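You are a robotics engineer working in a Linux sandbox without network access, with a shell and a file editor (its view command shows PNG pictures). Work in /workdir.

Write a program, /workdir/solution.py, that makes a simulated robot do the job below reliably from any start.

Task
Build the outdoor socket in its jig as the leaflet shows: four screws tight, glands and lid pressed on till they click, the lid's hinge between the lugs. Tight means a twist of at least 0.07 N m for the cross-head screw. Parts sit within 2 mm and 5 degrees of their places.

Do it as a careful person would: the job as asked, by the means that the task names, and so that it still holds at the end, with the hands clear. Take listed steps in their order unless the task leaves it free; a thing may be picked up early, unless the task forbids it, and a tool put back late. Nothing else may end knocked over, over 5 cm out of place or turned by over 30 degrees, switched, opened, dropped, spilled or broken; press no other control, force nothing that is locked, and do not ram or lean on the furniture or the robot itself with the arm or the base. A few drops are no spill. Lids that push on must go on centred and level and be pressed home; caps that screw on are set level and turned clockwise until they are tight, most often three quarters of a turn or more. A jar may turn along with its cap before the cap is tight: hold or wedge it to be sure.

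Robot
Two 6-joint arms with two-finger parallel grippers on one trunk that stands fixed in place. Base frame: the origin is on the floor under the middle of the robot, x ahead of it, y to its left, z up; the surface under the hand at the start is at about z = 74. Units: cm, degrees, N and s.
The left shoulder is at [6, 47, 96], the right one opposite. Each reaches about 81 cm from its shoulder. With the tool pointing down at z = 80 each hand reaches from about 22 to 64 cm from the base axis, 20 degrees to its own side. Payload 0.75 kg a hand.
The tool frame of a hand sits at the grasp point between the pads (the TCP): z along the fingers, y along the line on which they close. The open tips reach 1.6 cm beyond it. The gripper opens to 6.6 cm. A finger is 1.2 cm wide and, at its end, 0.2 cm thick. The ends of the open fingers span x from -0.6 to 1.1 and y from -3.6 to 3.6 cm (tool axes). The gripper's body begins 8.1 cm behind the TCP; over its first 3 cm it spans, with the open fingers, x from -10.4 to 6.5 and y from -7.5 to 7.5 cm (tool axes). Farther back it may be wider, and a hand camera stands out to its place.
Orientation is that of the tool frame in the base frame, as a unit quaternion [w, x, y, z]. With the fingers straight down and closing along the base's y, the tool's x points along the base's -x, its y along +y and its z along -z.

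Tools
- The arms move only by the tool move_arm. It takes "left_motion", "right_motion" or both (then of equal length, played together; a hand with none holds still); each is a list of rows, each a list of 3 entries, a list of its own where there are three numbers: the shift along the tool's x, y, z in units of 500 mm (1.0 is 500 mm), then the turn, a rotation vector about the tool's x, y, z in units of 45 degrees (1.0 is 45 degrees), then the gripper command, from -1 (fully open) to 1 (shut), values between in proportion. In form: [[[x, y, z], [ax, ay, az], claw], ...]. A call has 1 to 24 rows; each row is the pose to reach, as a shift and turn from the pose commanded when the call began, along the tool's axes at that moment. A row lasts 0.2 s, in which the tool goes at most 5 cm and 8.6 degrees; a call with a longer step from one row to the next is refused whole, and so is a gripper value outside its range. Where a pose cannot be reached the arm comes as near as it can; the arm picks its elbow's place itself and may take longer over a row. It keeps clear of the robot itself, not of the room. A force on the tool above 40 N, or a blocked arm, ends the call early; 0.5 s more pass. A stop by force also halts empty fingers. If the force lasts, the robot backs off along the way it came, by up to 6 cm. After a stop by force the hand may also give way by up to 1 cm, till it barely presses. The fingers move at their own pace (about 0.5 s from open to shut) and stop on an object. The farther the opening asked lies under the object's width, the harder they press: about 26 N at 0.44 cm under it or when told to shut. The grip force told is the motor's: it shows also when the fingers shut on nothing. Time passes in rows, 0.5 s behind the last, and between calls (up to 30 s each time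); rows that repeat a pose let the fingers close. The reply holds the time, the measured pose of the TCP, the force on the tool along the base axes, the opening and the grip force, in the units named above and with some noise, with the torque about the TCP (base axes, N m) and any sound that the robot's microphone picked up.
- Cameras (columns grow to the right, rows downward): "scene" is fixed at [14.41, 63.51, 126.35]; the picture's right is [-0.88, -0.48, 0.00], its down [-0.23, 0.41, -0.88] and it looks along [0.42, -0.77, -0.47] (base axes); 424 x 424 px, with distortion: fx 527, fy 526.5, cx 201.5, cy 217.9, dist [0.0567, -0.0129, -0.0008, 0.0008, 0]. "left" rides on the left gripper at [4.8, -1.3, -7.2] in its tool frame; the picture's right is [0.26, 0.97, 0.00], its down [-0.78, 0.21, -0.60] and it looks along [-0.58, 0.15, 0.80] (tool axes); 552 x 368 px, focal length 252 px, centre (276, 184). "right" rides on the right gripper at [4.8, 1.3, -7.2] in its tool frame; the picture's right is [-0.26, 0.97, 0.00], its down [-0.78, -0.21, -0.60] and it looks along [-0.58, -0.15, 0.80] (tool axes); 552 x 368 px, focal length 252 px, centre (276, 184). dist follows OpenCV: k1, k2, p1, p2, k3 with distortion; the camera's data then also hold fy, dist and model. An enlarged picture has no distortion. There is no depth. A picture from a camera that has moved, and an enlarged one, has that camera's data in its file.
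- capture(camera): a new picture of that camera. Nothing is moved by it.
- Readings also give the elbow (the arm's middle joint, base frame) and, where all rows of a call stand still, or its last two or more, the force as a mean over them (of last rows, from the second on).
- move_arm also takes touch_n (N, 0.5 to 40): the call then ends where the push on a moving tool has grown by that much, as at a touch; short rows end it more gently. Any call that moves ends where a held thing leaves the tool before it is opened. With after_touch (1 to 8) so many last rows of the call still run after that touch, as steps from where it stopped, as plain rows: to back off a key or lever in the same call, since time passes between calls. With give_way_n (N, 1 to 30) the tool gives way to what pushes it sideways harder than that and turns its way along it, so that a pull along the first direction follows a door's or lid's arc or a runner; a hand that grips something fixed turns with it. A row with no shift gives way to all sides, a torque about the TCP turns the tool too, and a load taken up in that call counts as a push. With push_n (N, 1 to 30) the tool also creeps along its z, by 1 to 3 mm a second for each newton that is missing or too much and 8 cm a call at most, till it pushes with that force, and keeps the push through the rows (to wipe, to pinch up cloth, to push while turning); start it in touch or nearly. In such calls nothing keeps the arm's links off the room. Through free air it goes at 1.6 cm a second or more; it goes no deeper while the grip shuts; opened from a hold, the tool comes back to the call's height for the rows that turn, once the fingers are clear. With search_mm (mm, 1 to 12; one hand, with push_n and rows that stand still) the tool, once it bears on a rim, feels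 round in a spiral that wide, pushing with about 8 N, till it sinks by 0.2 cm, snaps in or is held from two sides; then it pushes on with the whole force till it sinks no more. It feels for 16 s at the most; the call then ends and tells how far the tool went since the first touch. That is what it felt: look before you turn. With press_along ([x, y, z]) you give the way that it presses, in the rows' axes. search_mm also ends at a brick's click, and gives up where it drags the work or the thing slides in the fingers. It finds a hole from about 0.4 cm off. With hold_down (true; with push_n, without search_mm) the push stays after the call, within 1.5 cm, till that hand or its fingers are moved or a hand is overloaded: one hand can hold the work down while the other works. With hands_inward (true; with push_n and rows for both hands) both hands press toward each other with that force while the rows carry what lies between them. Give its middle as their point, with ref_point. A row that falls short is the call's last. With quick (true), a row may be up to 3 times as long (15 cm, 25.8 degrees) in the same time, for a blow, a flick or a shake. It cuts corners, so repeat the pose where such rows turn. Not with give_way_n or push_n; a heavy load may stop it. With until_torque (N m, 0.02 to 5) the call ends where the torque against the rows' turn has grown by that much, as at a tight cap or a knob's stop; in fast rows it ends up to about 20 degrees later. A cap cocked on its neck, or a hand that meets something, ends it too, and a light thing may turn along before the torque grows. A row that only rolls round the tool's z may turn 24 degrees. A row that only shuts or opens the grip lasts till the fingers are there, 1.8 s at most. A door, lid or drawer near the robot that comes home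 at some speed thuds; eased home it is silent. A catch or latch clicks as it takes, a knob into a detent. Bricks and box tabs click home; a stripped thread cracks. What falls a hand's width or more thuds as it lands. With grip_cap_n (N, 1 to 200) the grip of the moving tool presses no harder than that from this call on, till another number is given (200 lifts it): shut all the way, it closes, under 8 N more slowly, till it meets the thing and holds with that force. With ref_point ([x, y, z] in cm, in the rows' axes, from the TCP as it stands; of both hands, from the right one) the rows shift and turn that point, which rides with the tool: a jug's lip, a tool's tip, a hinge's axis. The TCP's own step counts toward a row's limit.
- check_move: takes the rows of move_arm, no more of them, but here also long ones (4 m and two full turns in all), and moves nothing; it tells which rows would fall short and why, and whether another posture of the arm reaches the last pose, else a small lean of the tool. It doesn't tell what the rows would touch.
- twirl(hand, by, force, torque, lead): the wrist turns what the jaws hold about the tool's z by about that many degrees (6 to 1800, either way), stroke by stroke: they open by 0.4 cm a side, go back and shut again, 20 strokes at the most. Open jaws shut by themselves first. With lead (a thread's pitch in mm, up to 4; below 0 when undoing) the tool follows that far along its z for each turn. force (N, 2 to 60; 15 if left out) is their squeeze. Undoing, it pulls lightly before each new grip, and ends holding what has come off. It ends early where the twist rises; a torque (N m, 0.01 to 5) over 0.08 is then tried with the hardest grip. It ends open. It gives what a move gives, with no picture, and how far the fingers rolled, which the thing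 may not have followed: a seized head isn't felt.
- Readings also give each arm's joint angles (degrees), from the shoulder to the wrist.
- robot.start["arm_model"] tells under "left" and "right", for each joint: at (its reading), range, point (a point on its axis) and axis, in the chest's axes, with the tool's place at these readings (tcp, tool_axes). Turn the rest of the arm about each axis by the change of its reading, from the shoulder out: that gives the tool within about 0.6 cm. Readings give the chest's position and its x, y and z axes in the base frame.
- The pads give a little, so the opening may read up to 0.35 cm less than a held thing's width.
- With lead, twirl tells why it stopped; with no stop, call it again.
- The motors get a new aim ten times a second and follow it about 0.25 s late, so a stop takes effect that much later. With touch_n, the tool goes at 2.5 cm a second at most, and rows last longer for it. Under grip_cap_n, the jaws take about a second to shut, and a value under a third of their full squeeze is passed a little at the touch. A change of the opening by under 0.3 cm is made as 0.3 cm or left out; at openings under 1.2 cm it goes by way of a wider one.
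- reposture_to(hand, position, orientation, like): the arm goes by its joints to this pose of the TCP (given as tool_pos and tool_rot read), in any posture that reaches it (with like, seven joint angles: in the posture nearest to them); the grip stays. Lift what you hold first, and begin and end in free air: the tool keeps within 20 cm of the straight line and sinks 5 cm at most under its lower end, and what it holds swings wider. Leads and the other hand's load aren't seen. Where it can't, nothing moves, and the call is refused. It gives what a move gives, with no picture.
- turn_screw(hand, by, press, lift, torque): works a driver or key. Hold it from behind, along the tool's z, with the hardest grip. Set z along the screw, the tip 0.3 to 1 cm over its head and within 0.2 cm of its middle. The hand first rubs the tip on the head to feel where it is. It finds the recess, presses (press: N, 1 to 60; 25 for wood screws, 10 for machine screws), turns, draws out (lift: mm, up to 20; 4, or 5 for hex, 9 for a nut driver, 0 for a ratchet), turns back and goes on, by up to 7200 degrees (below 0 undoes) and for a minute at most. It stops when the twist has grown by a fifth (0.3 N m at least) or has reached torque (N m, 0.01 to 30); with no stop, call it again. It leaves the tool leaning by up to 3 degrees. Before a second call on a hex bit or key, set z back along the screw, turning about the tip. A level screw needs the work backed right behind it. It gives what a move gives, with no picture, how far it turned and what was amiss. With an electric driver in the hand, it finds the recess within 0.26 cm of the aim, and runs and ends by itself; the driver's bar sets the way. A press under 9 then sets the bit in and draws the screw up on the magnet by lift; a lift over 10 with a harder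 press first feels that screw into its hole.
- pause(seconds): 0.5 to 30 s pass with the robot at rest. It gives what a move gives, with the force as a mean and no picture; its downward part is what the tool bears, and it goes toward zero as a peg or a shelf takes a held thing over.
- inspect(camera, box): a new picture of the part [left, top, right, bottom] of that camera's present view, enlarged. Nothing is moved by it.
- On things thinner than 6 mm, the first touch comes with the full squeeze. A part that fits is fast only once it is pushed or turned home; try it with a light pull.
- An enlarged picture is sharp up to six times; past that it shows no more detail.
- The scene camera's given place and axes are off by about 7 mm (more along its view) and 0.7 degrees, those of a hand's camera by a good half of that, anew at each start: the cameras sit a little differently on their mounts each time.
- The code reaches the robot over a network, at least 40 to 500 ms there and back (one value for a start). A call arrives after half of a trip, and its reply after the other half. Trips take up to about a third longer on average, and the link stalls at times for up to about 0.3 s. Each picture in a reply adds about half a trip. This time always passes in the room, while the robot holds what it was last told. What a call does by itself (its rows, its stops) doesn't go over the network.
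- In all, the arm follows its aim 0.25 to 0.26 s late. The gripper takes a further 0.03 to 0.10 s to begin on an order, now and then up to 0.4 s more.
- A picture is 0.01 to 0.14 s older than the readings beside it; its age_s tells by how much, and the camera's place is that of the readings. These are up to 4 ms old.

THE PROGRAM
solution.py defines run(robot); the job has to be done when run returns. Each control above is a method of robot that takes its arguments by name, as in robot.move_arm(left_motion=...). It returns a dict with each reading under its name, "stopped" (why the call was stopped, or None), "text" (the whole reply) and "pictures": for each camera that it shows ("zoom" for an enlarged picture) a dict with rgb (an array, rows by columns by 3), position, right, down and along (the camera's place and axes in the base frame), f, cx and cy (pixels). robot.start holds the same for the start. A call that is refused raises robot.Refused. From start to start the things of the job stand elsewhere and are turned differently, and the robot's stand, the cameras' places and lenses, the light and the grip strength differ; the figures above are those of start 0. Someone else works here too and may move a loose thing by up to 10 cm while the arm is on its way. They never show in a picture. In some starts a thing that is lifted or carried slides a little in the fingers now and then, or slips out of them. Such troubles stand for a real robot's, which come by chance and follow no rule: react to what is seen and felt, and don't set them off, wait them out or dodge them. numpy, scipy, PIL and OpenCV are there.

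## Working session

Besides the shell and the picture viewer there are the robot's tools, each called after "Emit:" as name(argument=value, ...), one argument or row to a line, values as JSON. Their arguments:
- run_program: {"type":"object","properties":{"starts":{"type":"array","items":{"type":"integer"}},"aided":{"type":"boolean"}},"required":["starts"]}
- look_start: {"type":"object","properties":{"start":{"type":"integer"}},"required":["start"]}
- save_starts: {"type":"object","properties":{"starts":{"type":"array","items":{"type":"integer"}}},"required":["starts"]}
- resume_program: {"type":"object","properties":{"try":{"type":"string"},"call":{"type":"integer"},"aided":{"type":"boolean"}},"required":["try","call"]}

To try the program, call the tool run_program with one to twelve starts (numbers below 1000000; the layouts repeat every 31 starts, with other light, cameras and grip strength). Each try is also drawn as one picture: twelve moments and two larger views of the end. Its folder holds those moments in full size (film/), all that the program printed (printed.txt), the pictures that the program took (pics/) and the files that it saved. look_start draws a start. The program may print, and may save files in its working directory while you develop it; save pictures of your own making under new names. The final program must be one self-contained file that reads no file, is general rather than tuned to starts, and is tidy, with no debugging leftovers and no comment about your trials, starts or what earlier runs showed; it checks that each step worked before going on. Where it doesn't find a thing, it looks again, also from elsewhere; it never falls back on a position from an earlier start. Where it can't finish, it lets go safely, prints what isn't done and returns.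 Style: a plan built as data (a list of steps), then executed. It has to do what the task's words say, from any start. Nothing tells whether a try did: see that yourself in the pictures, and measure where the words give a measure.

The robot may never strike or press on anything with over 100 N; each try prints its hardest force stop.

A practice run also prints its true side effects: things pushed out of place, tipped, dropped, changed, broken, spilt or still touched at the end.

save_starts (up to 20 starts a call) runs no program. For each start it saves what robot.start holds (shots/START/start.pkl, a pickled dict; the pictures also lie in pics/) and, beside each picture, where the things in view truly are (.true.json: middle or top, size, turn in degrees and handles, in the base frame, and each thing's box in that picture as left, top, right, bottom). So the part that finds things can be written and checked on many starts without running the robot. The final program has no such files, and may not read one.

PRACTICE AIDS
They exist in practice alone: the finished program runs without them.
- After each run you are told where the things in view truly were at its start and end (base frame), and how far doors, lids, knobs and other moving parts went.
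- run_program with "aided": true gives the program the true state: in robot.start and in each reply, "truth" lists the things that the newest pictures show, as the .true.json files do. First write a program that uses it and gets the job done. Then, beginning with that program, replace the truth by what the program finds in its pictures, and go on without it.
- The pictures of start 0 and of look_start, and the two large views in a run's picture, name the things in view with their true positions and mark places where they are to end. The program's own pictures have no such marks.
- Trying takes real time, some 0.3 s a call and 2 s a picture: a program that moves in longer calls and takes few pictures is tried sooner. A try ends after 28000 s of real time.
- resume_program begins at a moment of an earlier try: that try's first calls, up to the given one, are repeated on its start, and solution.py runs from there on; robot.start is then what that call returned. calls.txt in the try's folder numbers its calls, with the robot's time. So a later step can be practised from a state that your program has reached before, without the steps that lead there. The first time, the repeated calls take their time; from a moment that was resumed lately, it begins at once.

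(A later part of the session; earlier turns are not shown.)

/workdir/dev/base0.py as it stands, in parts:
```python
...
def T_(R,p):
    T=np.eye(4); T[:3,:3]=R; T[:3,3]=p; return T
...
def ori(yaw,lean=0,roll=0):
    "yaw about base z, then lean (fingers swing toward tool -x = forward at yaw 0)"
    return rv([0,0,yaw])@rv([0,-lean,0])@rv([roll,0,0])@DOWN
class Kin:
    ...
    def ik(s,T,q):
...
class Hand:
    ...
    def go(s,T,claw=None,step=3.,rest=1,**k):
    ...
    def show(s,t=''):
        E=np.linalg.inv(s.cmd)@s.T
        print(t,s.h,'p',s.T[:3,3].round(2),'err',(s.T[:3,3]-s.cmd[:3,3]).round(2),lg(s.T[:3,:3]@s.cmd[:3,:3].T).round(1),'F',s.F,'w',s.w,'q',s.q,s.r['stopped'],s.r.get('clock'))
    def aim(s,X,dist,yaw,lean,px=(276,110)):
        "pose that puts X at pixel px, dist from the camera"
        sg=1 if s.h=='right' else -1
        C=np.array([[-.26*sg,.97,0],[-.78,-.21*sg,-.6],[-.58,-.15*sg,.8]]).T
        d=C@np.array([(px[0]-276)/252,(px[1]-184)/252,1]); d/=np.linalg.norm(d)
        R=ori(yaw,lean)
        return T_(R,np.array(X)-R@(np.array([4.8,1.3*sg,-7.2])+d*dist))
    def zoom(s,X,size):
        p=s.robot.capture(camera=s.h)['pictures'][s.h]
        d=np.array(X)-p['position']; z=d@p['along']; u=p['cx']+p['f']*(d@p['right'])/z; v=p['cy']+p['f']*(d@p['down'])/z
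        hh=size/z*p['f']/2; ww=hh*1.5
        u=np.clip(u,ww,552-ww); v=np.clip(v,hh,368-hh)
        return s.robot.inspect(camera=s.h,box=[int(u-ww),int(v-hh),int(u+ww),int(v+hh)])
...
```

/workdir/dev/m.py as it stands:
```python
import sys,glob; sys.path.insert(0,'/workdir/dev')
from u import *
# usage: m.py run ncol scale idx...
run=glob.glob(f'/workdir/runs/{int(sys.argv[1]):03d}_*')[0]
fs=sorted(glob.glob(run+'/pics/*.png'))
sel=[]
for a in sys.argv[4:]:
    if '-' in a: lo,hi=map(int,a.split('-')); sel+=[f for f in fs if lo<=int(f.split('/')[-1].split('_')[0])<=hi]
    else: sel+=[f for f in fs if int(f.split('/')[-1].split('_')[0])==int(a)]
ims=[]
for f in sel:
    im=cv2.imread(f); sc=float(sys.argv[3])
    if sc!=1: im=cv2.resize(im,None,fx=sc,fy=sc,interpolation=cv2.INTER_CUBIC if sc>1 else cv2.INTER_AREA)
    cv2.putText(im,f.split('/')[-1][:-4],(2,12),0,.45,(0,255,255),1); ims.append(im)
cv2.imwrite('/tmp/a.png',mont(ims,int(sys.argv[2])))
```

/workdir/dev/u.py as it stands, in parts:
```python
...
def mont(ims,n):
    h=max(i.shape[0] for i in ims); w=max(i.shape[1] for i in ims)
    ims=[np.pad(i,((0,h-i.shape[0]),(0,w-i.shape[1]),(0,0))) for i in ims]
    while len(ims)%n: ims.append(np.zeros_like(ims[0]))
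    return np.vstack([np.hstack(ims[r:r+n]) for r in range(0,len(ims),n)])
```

View /tmp/a.png

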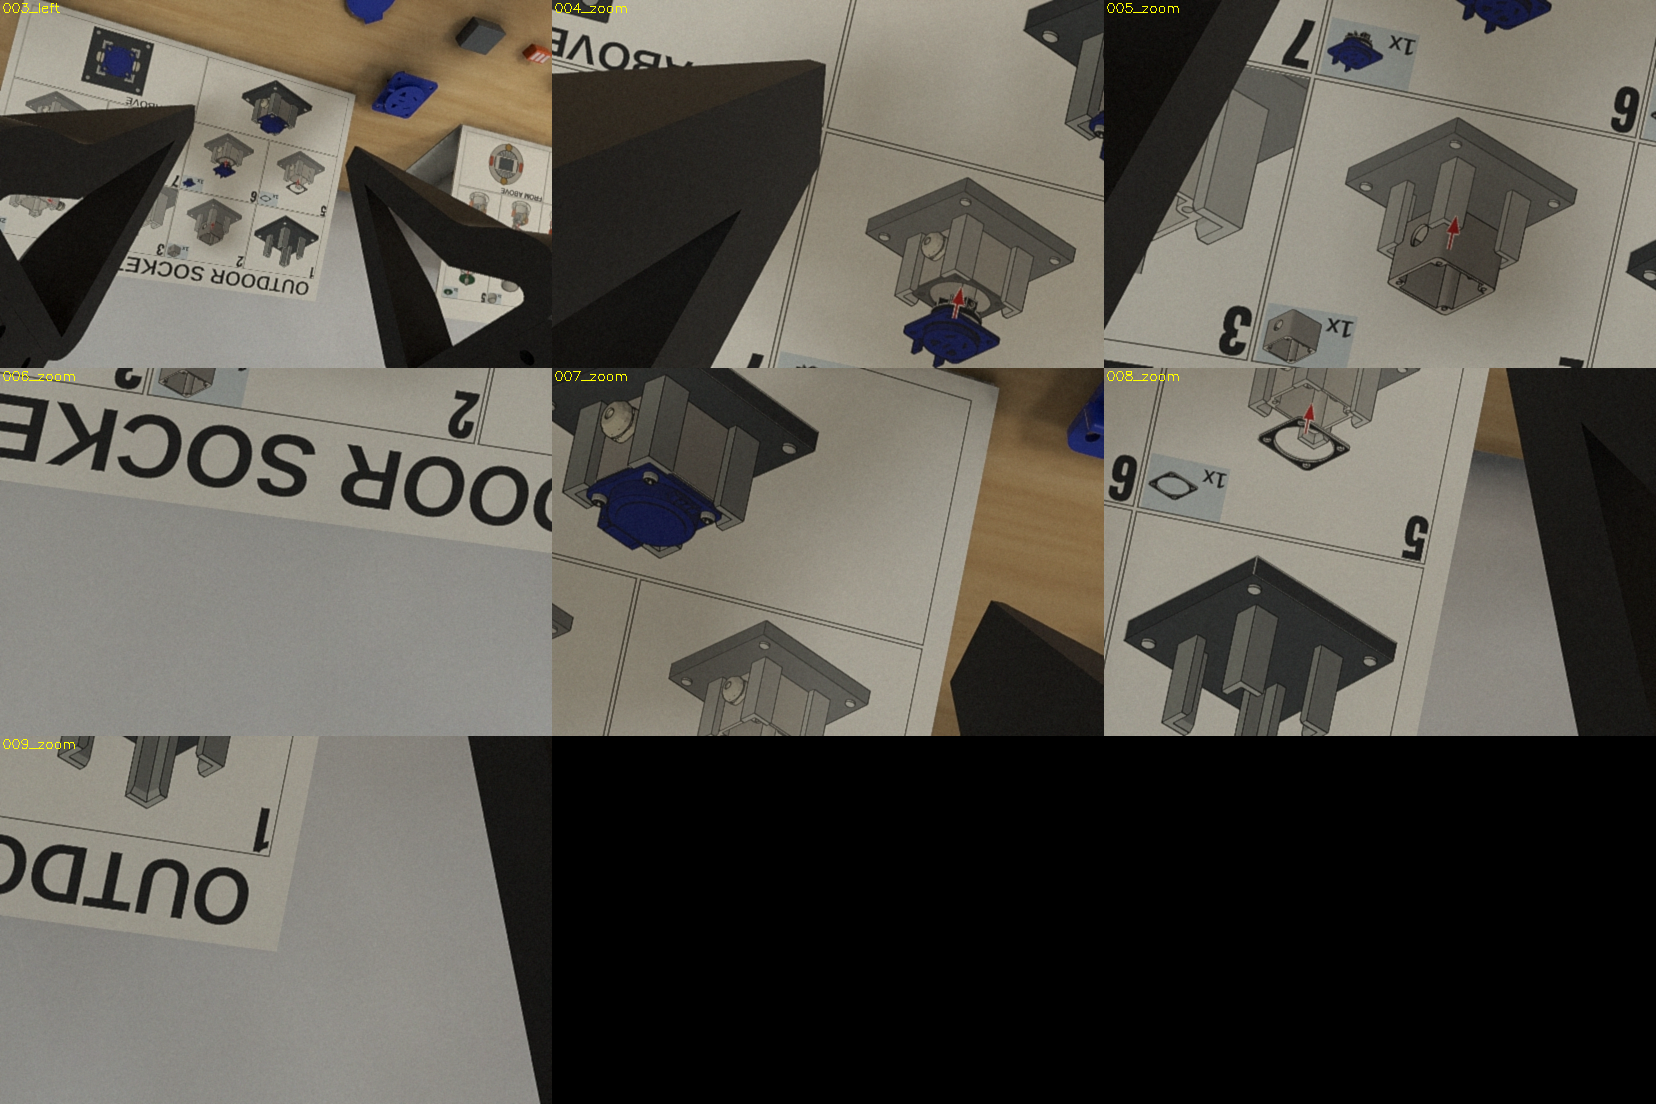

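```bash
cd /workdir; cat > dev/e1.py <<'E'
def look(H,X,dist,yaw,lean,size,px=(276,90)):
    T=H.aim(X,dist,yaw,lean,px); q,e=H.kin.ik(T,H.q)
    if e>0.05: print('unreach',X,yaw,lean,round(e,1)); return
    up=H.cmd.copy(); 
    H.go(T); H.zoom(X,size); print('ok',X,yaw,lean,T[:3,3].round(1))
def run(robot):
    L=Hand(robot,'left'); R=Hand(robot,'right')
    for b in ([170,0,230,60],[225,0,285,60],[170,35,230,95],[215,35,275,95],[192,85,252,145]):
        robot.inspect(camera='scene',box=b)
    B=[34.5,2.6,77]
    look(L,B,19,-45,-30,10); look(L,B,19,-45,-5,10); look(L,B,19,-10,10,10);
    G=[44.5,13,75.4]
    look(L,G,17,0,-20,10); look(L,G,17,0,20,10)
    D=[55,16,75]
    look(L,D,16,0,-10,8);look(L,D,16,0,25,8);look(L,D,16,-70,25,8)
    I=[64,25.2,77]
    look(L,I,18,0,0,9);look(L,I,18,0,30,9);look(L,I,18,-70,30,9)
    L.go(T_(ori(0,0),[45,15,95]))
    S=[56.9,.4,75]
    look(L,S,16,-45,20,6)
    L.go(T_(ori(0,0),[35,20,100]))
    J=[50.5,-16,77]
    R.go(T_(ori(0,0),[38,-25,102]))
    look(R,J,22,0,-15,16);look(R,J,22,0,15,16);look(R,J,22,45,15,16)
    look(R,[39.5,-30,76],16,57,-20,9);look(R,[39.5,-30,76],16,57,20,9)
    look(R,[58,-29,88],28,0,30,22)
E
cat dev/base0.py dev/e1.py > solution.py
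```

```text
(no output)
```

Emit:
run_program(
  starts=[15],
)

```text
start 15: the program ran to its end; ended at 48 s after 50 calls; force stops 0; side effects: none; picture: runs/006_start15/film.png
truly, at the start (base frame, cm): large socket box middle [34.5, 2.6, 76.5], turned 46.0 degrees; terminal strip middle [56.9, 0.4, 74.7], turned 47.0 degrees; large gasket middle [44.5, 13.0, 75.4], turned -90.0 degrees; large socket insert middle [64.0, 25.2, 76.2], turned 179.0 degrees; large cable gland middle [41.9, -30.4, 75.5], turned 57.0 degrees; large cable gland middle [37.9, -36.5, 75.5], turned 57.0 degrees; cross-head screw middle [39.4, -26.6, 75.2], turned 57.0 degrees; cross-head screw middle [37.4, -29.6, 75.2], turned 57.0 degrees; large socket lid middle [55.0, 16.0, 74.6], turned 122.0 degrees; electric cross screwdriver middle [58.1, -29.1, 89.9], turned -89.0 degrees; cross screwdriver middle [58.4, -37.5, 84.1], turned -89.0 degrees; way bar (green end pushed in: it drives in; red: o middle [57.6, -29.1, 84.8], slid to 0.5 (shut -0.5, open 0.5); gasket rest middle [44.5, 13.0, 74.6], turned -90.0 degrees; screw stand middle [38.2, -32.4, 74.6], turned -123.0 degrees; electric cross screwdriver shaft middle [58.1, -29.1, 79.5], turned to -0.0 degrees (shut 0.0, open 360.0); tool block middle [58.3, -33.3, 77.5], turned -89.0 degrees
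truly, at the end (base frame, cm): large socket box middle [34.5, 2.6, 76.5], turned 46.0 degrees; terminal strip middle [56.9, 0.4, 74.7], turned 47.0 degrees; large gasket middle [44.5, 13.0, 75.4], turned -90.0 degrees; large socket insert middle [64.0, 25.2, 76.2], turned 179.0 degrees; large cable gland middle [41.9, -30.4, 75.5], turned 57.0 degrees; large cable gland middle [37.9, -36.5, 75.5], turned 57.0 degrees; large socket lid middle [55.0, 16.0, 74.6], turned 122.0 degrees; electric cross screwdriver middle [58.1, -29.1, 89.9], turned -89.0 degrees; way bar (green end pushed in: it drives in; red: o middle [57.6, -29.1, 84.8], slid to 0.5 (shut -0.5, open 0.5); cross screwdriver middle [58.4, -37.5, 84.1], turned -89.0 degrees; electric cross screwdriver shaft middle [58.1, -29.1, 79.5], turned to -0.0 degrees (shut 0.0, open 360.0); spring clip middle [45.4, 33.4, 77.7], turned -90.0 degrees; gasket rest middle [44.5, 13.0, 74.6], turned -90.0 degrees; tool block middle [58.3, -33.3, 77.5], turned -89.0 degrees; screw stand middle [38.2, -32.4, 74.6], turned -123.0 degrees; terminal cover middle [55.9, 29.5, 75.0], turned -90.0 degrees
truly, parts that move: way bar (green end pushed in: it drives in; red: o slides from -5 (shut) to 5 (open) mm: 5 at the start, 5 to 5 on the way, 5 at the end; electric cross screwdriver shaft turns from 0 (shut) to 360 (open) degrees: -0 at the start, -0 to -0 on the way, -0 at the end
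unreach [34.5, 2.6, 77] -45 -30 7.4
ok [34.5, 2.6, 77] -45 -5 [34.9  2.2 88. ]
ok [34.5, 2.6, 77] -10 10 [32.3  3.  87.8]
ok [44.5, 13, 75.4] 0 -20 [47.8 13.2 83.9]
ok [44.5, 13, 75.4] 0 20 [41.6 13.2 84. ]
unreach [55, 16, 75] 0 -10 3.4
ok [55, 16, 75] 0 25 [52.  16.2 82.6]
ok [55, 16, 75] -70 25 [54.2 18.9 82.6]
unreach [64, 25.2, 77] 0 0 4.3
ok [64, 25.2, 77] 0 30 [58.9 25.3 85.7]
ok [64, 25.2, 77] -70 30 [62.3 30.  85.7]
ok [56.9, 0.4, 75] -45 20 [55.4  2.2 82.8]
unreach [50.5, -16, 77] 0 -15 6.0
ok [50.5, -16, 77] 0 15 [ 45.8 -15.8  90.1]
ok [50.5, -16, 77] 45 15 [ 47.  -19.2  90.1]
ok [39.5, -30, 76] 57 -20 [ 41.4 -27.4  83.5]
ok [39.5, -30, 76] 57 20 [ 38.4 -32.1  83.8]
ok [58, -29, 88] 0 30 [ 45.7 -28.4 103.7]
```

```bash
cd /workdir; ls runs/006_start15/pics/*.png | xargs -n1 basename | tr '\n' ' '; python3 - <<'E'
import sys,glob; sys.path.insert(0,'/workdir/dev')
from u import *
fs=sorted(glob.glob('runs/006_start15/pics/*zoom.png'))
def L(f):
    im=cv2.imread(f); cv2.putText(im,f.split('/')[-1][:-4],(2,12),0,.45,(0,255,255),1); return im
cv2.imwrite('/tmp/a.png',mont([L(f) for f in fs[:5]],3))
cv2.imwrite('/tmp/b.png',mont([L(f) for f in fs[5:]],3))
E
```

```text
000_left.png 000_right.png 000_scene.png 001_zoom.png 002_zoom.png 003_zoom.png 004_zoom.png 005_zoom.png 007_left.png 008_zoom.png 011_left.png 012_zoom.png 014_left.png 015_zoom.png 018_left.png 019_zoom.png 021_left.png 022_zoom.png 025_left.png 026_zoom.png 028_left.png 029_zoom.png 032_left.png 033_zoom.png 037_left.png 038_zoom.png 043_right.png 044_zoom.png 046_right.png 047_zoom.png 050_right.png 051_zoom.png 053_right.png 054_zoom.png 057_right.png 058_zoom.png 
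```

View /tmp/a.png

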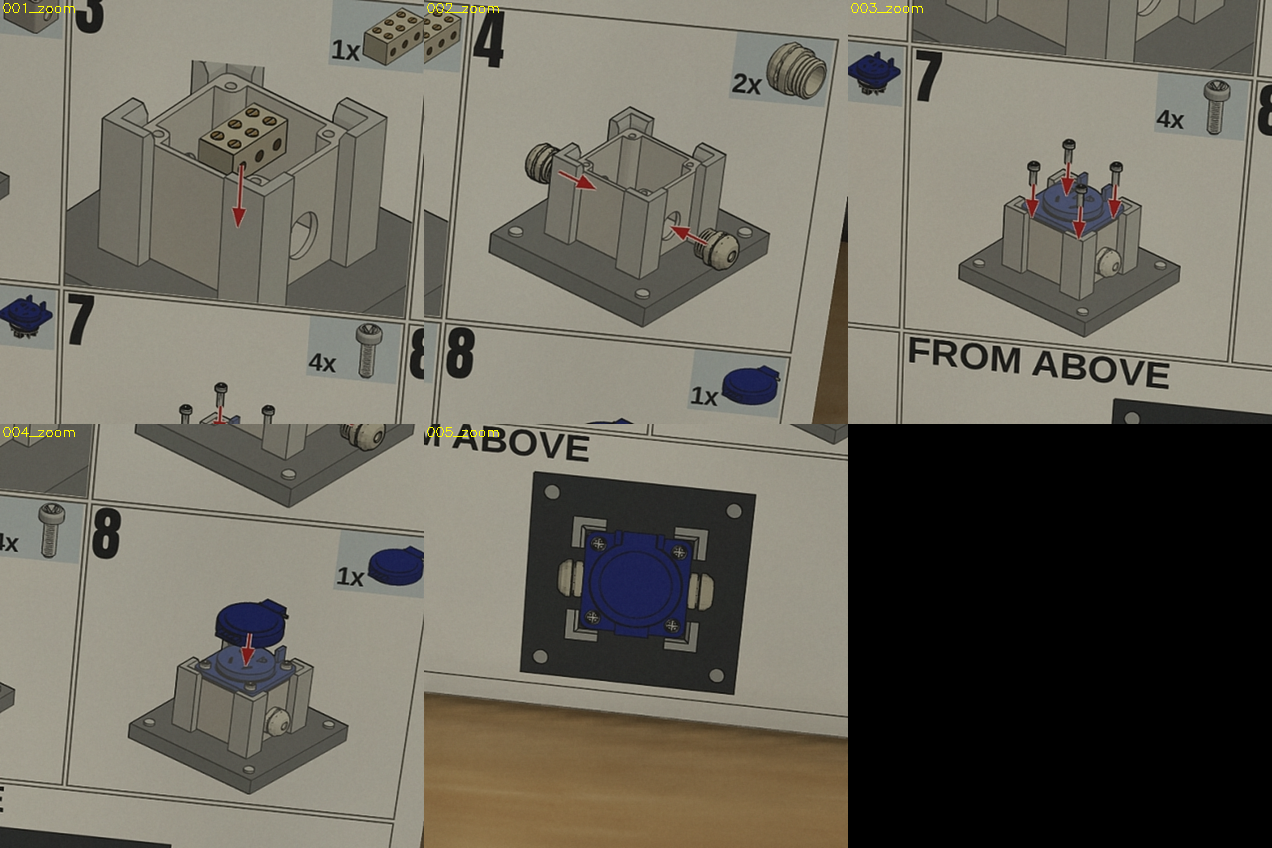

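View /tmp/b.png

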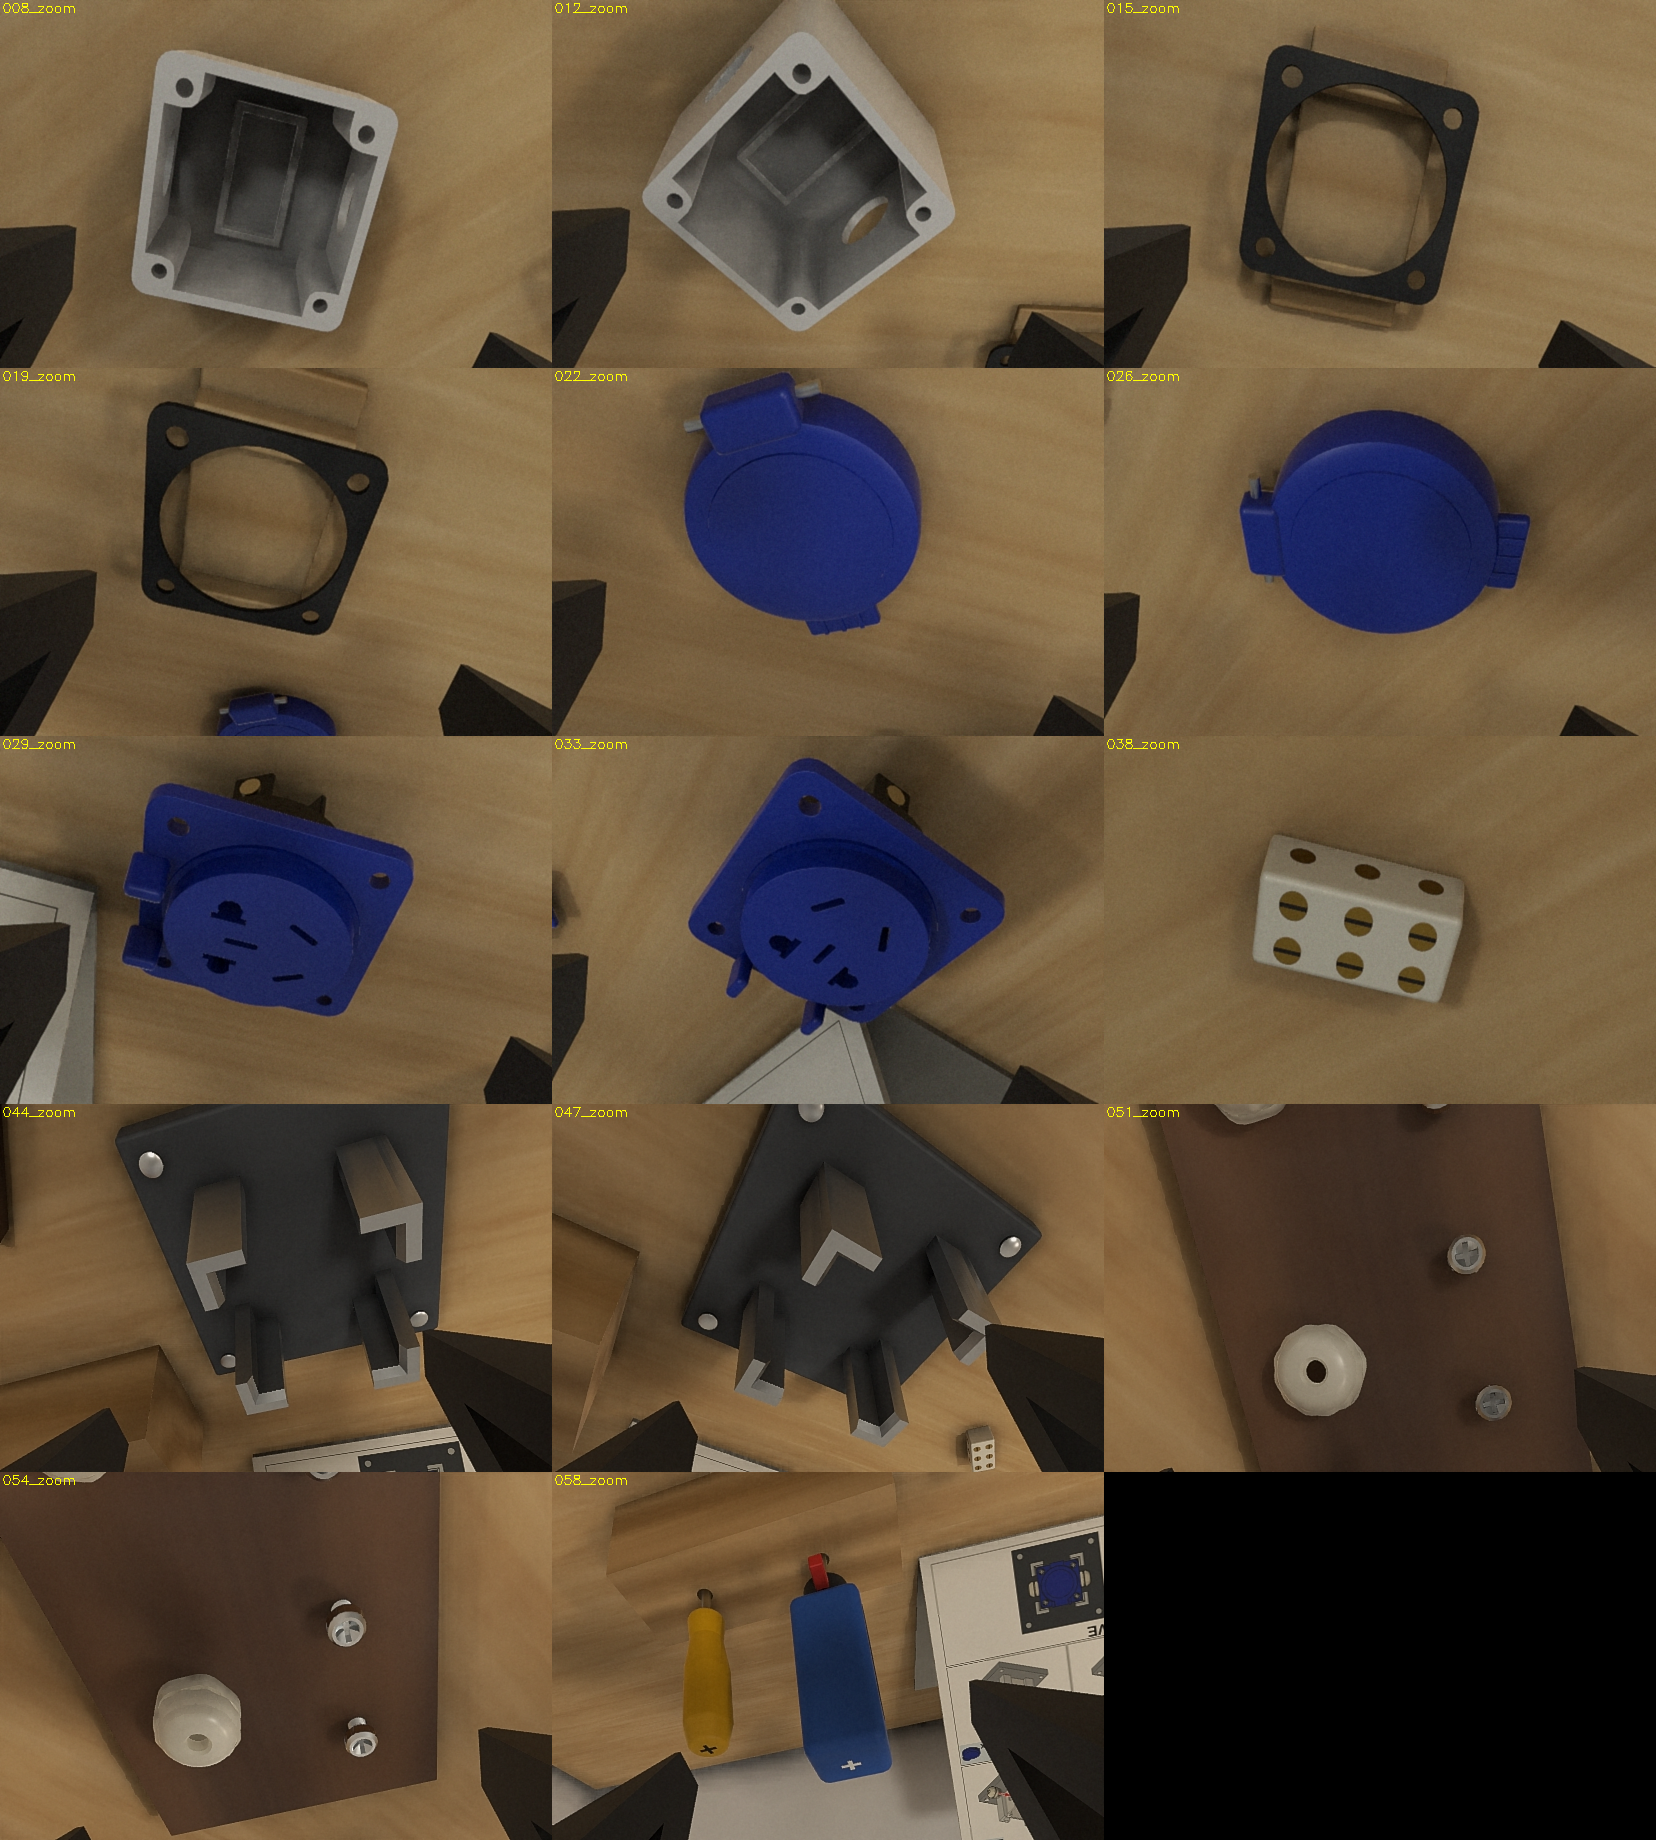

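```bash
cd /workdir
cat > dev/e1.py <<'E'
def look(H,X,dist,yaw,lean,size,px=(276,90),roll=0):
    T=H.aim(X,dist,yaw,lean,px); q,e=H.kin.ik(T,H.q)
    if e>0.05: print('unreach',X,yaw,lean,round(e,1)); return
    H.go(T,rest=2); H.show(); zoom(H,X,size)
LOG=[]
def zoom(H,X,size):
    sg=1 if H.h=='right' else -1
    C=np.array([[-.26*sg,.97,0],[-.78,-.21*sg,-.6],[-.58,-.15*sg,.8]])
    d=C@(H.T[:3,:3].T@(np.array(X)-H.T[:3,3])-[4.8,1.3*sg,-7.2]); u=276+252*d[0]/d[2]; v=184+252*d[1]/d[2]
    hh=min(183,size/d[2]*126); ww=hh*1.5
    u=np.clip(u,ww,552-ww); v=np.clip(v,hh,368-hh)
    r=H.robot.inspect(camera=H.h,box=[int(u-ww),int(v-hh),int(u+ww),int(v+hh)])
    LOG.append(dict(h=H.h,T=H.T.copy(),cmd=H.cmd.copy(),q=H.q.copy(),w=H.w,F=H.F,X=X,pic=r['pictures']['zoom']))
def run(robot):
    L=Hand(robot,'left'); R=Hand(robot,'right')
    L.go(T_(ori(0,0),[30,20,100]))
    J=[50.5,-16,77]
    R.go(T_(ori(0,0),[38,-25,102]))
    for yaw,lean,dist in [(0,0,24),(0,15,22),(0,30,20),(-30,25,22),(45,0,22),(45,-15,22),(45,30,22),(90,0,22),(90,20,22),(90,40,22),(130,20,22),(45,15,30),(45,15,20),(0,15,22)]:
        look(R,J,dist,yaw,lean,17)
    R.go(T_(ori(0,0),[38,-25,102]))
    look(R,[58,-29,88],27,0,45,22,px=(276,120))
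    R.go(T_(ori(0,0),[30,-25,100]))
    for c in (-1,-0.3,0.4,1):
        R.go(R.cmd,claw=c,rest=4); R.show(); zoom(R,R.T[:3,3],7)
    L.go(T_(ori(-45,40),[29,10,86])); zoom(L,[34.5,2.6,77],9)
    L.go(T_(ori(0,0),[30,20,100]))
    # look at the right gripper from the left hand
    R.go(T_(ori(0,0),[30,-5,92]),claw=-1)
    L.go(T_(ori(-90,55),[30,14,99])); L.show(); zoom(L,[30,-5,98],22); LOG[-1]['other']=R.T.copy()
    R.go(T_(ori(90,0),[30,-5,92])); zoom(L,[30,-5,98],22); LOG[-1]['other']=R.T.copy()
    R.go(T_(ori(90,0),[30,-5,92]),claw=0.5,rest=4); zoom(L,[30,-5,95],12); LOG[-1]['other']=R.T.copy()
    pickle.dump(LOG,open('log.pkl','wb'))
E
cat dev/base0.py dev/e1.py > solution.py
```

```text
(no output)
```

Emit:
run_program(
  starts=[15],
)

```text
start 15: the program ran to its end; ended at 68 s after 50 calls; force stops 0; side effects: none; picture: runs/007_start15/film.png
truly, at the start (base frame, cm): large socket box middle [34.5, 2.6, 76.5], turned 46.0 degrees; terminal strip middle [56.9, 0.4, 74.7], turned 47.0 degrees; large gasket middle [44.5, 13.0, 75.4], turned -90.0 degrees; large socket insert middle [64.0, 25.2, 76.2], turned 179.0 degrees; large cable gland middle [41.9, -30.4, 75.5], turned 57.0 degrees; large cable gland middle [37.9, -36.5, 75.5], turned 57.0 degrees; cross-head screw middle [39.4, -26.6, 75.2], turned 57.0 degrees; cross-head screw middle [37.4, -29.6, 75.2], turned 57.0 degrees; large socket lid middle [55.0, 16.0, 74.6], turned 122.0 degrees; electric cross screwdriver middle [58.1, -29.1, 89.9], turned -89.0 degrees; cross screwdriver middle [58.4, -37.5, 84.1], turned -89.0 degrees; way bar (green end pushed in: it drives in; red: o middle [57.6, -29.1, 84.8], slid to 0.5 (shut -0.5, open 0.5); gasket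 rest middle [44.5, 13.0, 74.6], turned -90.0 degrees; screw stand middle [38.2, -32.4, 74.6], turned -123.0 degrees; electric cross screwdriver shaft middle [58.1, -29.1, 79.5], turned to -0.0 degrees (shut 0.0, open 360.0); tool block middle [58.3, -33.3, 77.5], turned -89.0 degrees
truly, at the end (base frame, cm): large socket box middle [34.5, 2.6, 76.5], turned 46.0 degrees; terminal strip middle [56.9, 0.4, 74.7], turned 47.0 degrees; large gasket middle [44.5, 13.0, 75.4], turned -90.0 degrees; large socket insert middle [64.0, 25.2, 76.2], turned 179.0 degrees; large cable gland middle [41.9, -30.4, 75.5], turned 57.0 degrees; large cable gland middle [37.9, -36.5, 75.5], turned 57.0 degrees; large socket lid middle [55.0, 16.0, 74.6], turned 122.0 degrees; gasket rest middle [44.5, 13.0, 74.6], turned -90.0 degrees; screw stand middle [38.2, -32.4, 74.6], turned -123.0 degrees; spring clip middle [45.4, 33.4, 77.7], turned -90.0 degrees; spring clip middle [45.4, 37.8, 77.7], turned -90.0 degrees; electric cross screwdriver middle [58.4, -28.8, 89.9], turned -48.0 degrees; way bar (green end pushed in: it drives in; red: o middle [58.0, -29.3, 84.9], slid to 0.5 (shut -0.5, open 0.5); terminal cover middle [55.9, 29.5, 75.0], turned -90.0 degrees; pillar thumb nut middle [45.4, 42.2, 76.7], turned 90.0 degrees; peg strip middle [45.4, 40.0, 75.1], turned -90.0 degrees
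truly, parts that move: way bar (green end pushed in: it drives in; red: o slides from -5 (shut) to 5 (open) mm: 5 at the start, 5 to 5 on the way, 5 at the end; electric cross screwdriver shaft turns from 0 (shut) to 360 (open) degrees: -0 at the start, -61 to -0 on the way, -61 at the end
F [ 1.4  2.5 -1.3] w 6.61 q [ 47.6  24.1 101.2 -36.1  40.1  72.6] None 9.4
 right p [ 44.64 -12.93  88.98] err [ 0.06 -0.55 -0.15] [-0.9  0.   0.1] F [-2.9 -3.6  0.5] w 6.61 q [ 50.9  33.7  77.1 -27.3  68.   90.6] None 11.6
 right p [ 49.3  -16.77  90.79] err [-0.25 -0.07 -0.13] [-0.4  0.2  0.1] F [-4.2 -2.3 -0.8] w 6.61 q [ 35.   38.6  61.   -0.3  80.9 -10. ] None 15.0
unreach [50.5, -16, 77] 45 -15 7.3
 right p [ 44.46 -21.34  88.03] err [-0.28  0.17 -0.45] [-0.7  0.3  0.3] F [ 2.1  1.9 -0.7] w 6.61 q [ 30.8  13.8 113.7  16.3  24.9 -27.7] None 17.2
 right p [ 50.48 -17.61  90.86] err [ 0.16 -0.45 -0.06] [-0.2  0.2 -0.6] F [-3.6 -1.9 -0.1] w 6.61 q [ 33.5  39.6  59.   -0.1  81.7 -55.9] None 20.0
 right p [ 50.38 -21.92  88.8 ] err [ 0.06 -0.06 -0.89] [-0.7  0.8 -0.2] F [ 3.6  2.  -0.8] w 6.61 q [ 22.5  30.7  81.1  20.3  62.7 -75.7] None 22.0
 right p [ 50.37 -25.32  87.26] err [0.05 0.52 0.34] [ 0.  -0.8  0.8] F [-1.7  0.6  2.2] w 6.61 q [  11.3   29.9   93.4   47.8   58.1 -106.8] None 24.0
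 right p [ 54.22 -20.86  89.47] err [ 0.09 -0.26 -0.22] [-0.4  0.6 -0.9] F [-6.5 -2.7 -1.4] w 6.61 q [  21.7   50.3   44.2   18.8   92.3 -107.7] None 26.6
 right p [ 44.04 -21.77  96.37] err [ 0.28 -0.05 -0.64] [-0.6  0.3  0. ] F [3.  2.  0.3] w 6.61 q [ 32.2  11.9  94.4   3.5  59.7 -14.3] None 30.2
 right p [ 47.74 -19.12  88.45] err [-0.11 -0.53  0.02] [-0.7  0.3 -0.1] F [-1.9 -2.8  0.7] w 6.61 q [ 32.7  25.3  89.9   3.5  50.8 -14.3] None 32.4
 right p [ 45.81 -16.23  89.97] err [ 0.04 -0.41 -0.18] [-0.8 -0.1  0. ] F [-1.9 -2.8  0.5] w 6.61 q [ 41.9  26.2  85.4 -12.5  58.2  47.4] None 35.0
 right p [ 42.05 -27.82  96.83] err [ 0.28 -0.05 -0.04] [-0.6 -0.  -0.4] F [ 2.5  1.6 -0.5] w 6.61 q [ 41.6  -4.5 125.5 -54.7  35.9  80.9] None 39.7
 right p [ 29.68 -25.39  99.82] err [-0.32 -0.39 -0.18] [-0.5 -0.2 -0.6] F [-1.9 -1.8 -1.5] w 6.61 q [ 42.7  -5.9 108.7  -0.5  77.4  43.2] None 43.8
 right p [ 29.67 -25.36  99.86] err [-0.33 -0.36 -0.14] [-0.3 -0.2 -0.5] F [-1.5  0.1 -0.8] w 4.29 q [ 42.7  -5.9 108.6  -0.4  77.4  43.2] None 46.0
 right p [ 29.68 -25.4   99.89] err [-0.32 -0.4  -0.11] [-0.5 -0.2 -0.5] F [-1.1 -1.9 -0.9] w 2.0 q [ 42.7  -5.8 108.5  -0.5  77.6  43.1] None 48.2
 right p [ 29.7  -25.29  99.91] err [-0.3  -0.29 -0.09] [-0.3 -0.3 -0.3] F [-1.3 -0.1 -0.7] w 0.0 q [ 42.7  -5.8 108.5  -0.4  77.4  43.1] None 50.4
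 left p [29.75 14.07 99.39] err [-0.25  0.07  0.39] [-0.6 -0.5 -0. ] F [-1.  -0.2  0.9] w 6.61 q [  34.8   -5.1  126.6   70.7   45.6 -103. ] None 62.2
```

```bash
cd /workdir; ls runs/007*; python3 - <<'E'
import sys,glob; sys.path.insert(0,'/workdir/dev')
from u import *
fs=sorted(glob.glob('runs/007_start15/pics/*zoom.png'))
def L(f):
    im=cv2.imread(f); cv2.putText(im,f.split('/')[-1][:-4],(2,12),0,.45,(0,255,255),1); return im
cv2.imwrite('/tmp/a.png',mont([L(f) for f in fs[-9:]],3))
E
```

```text
calls.txt
film
film.png
log.pkl
pics
printed.txt
solution.py
```

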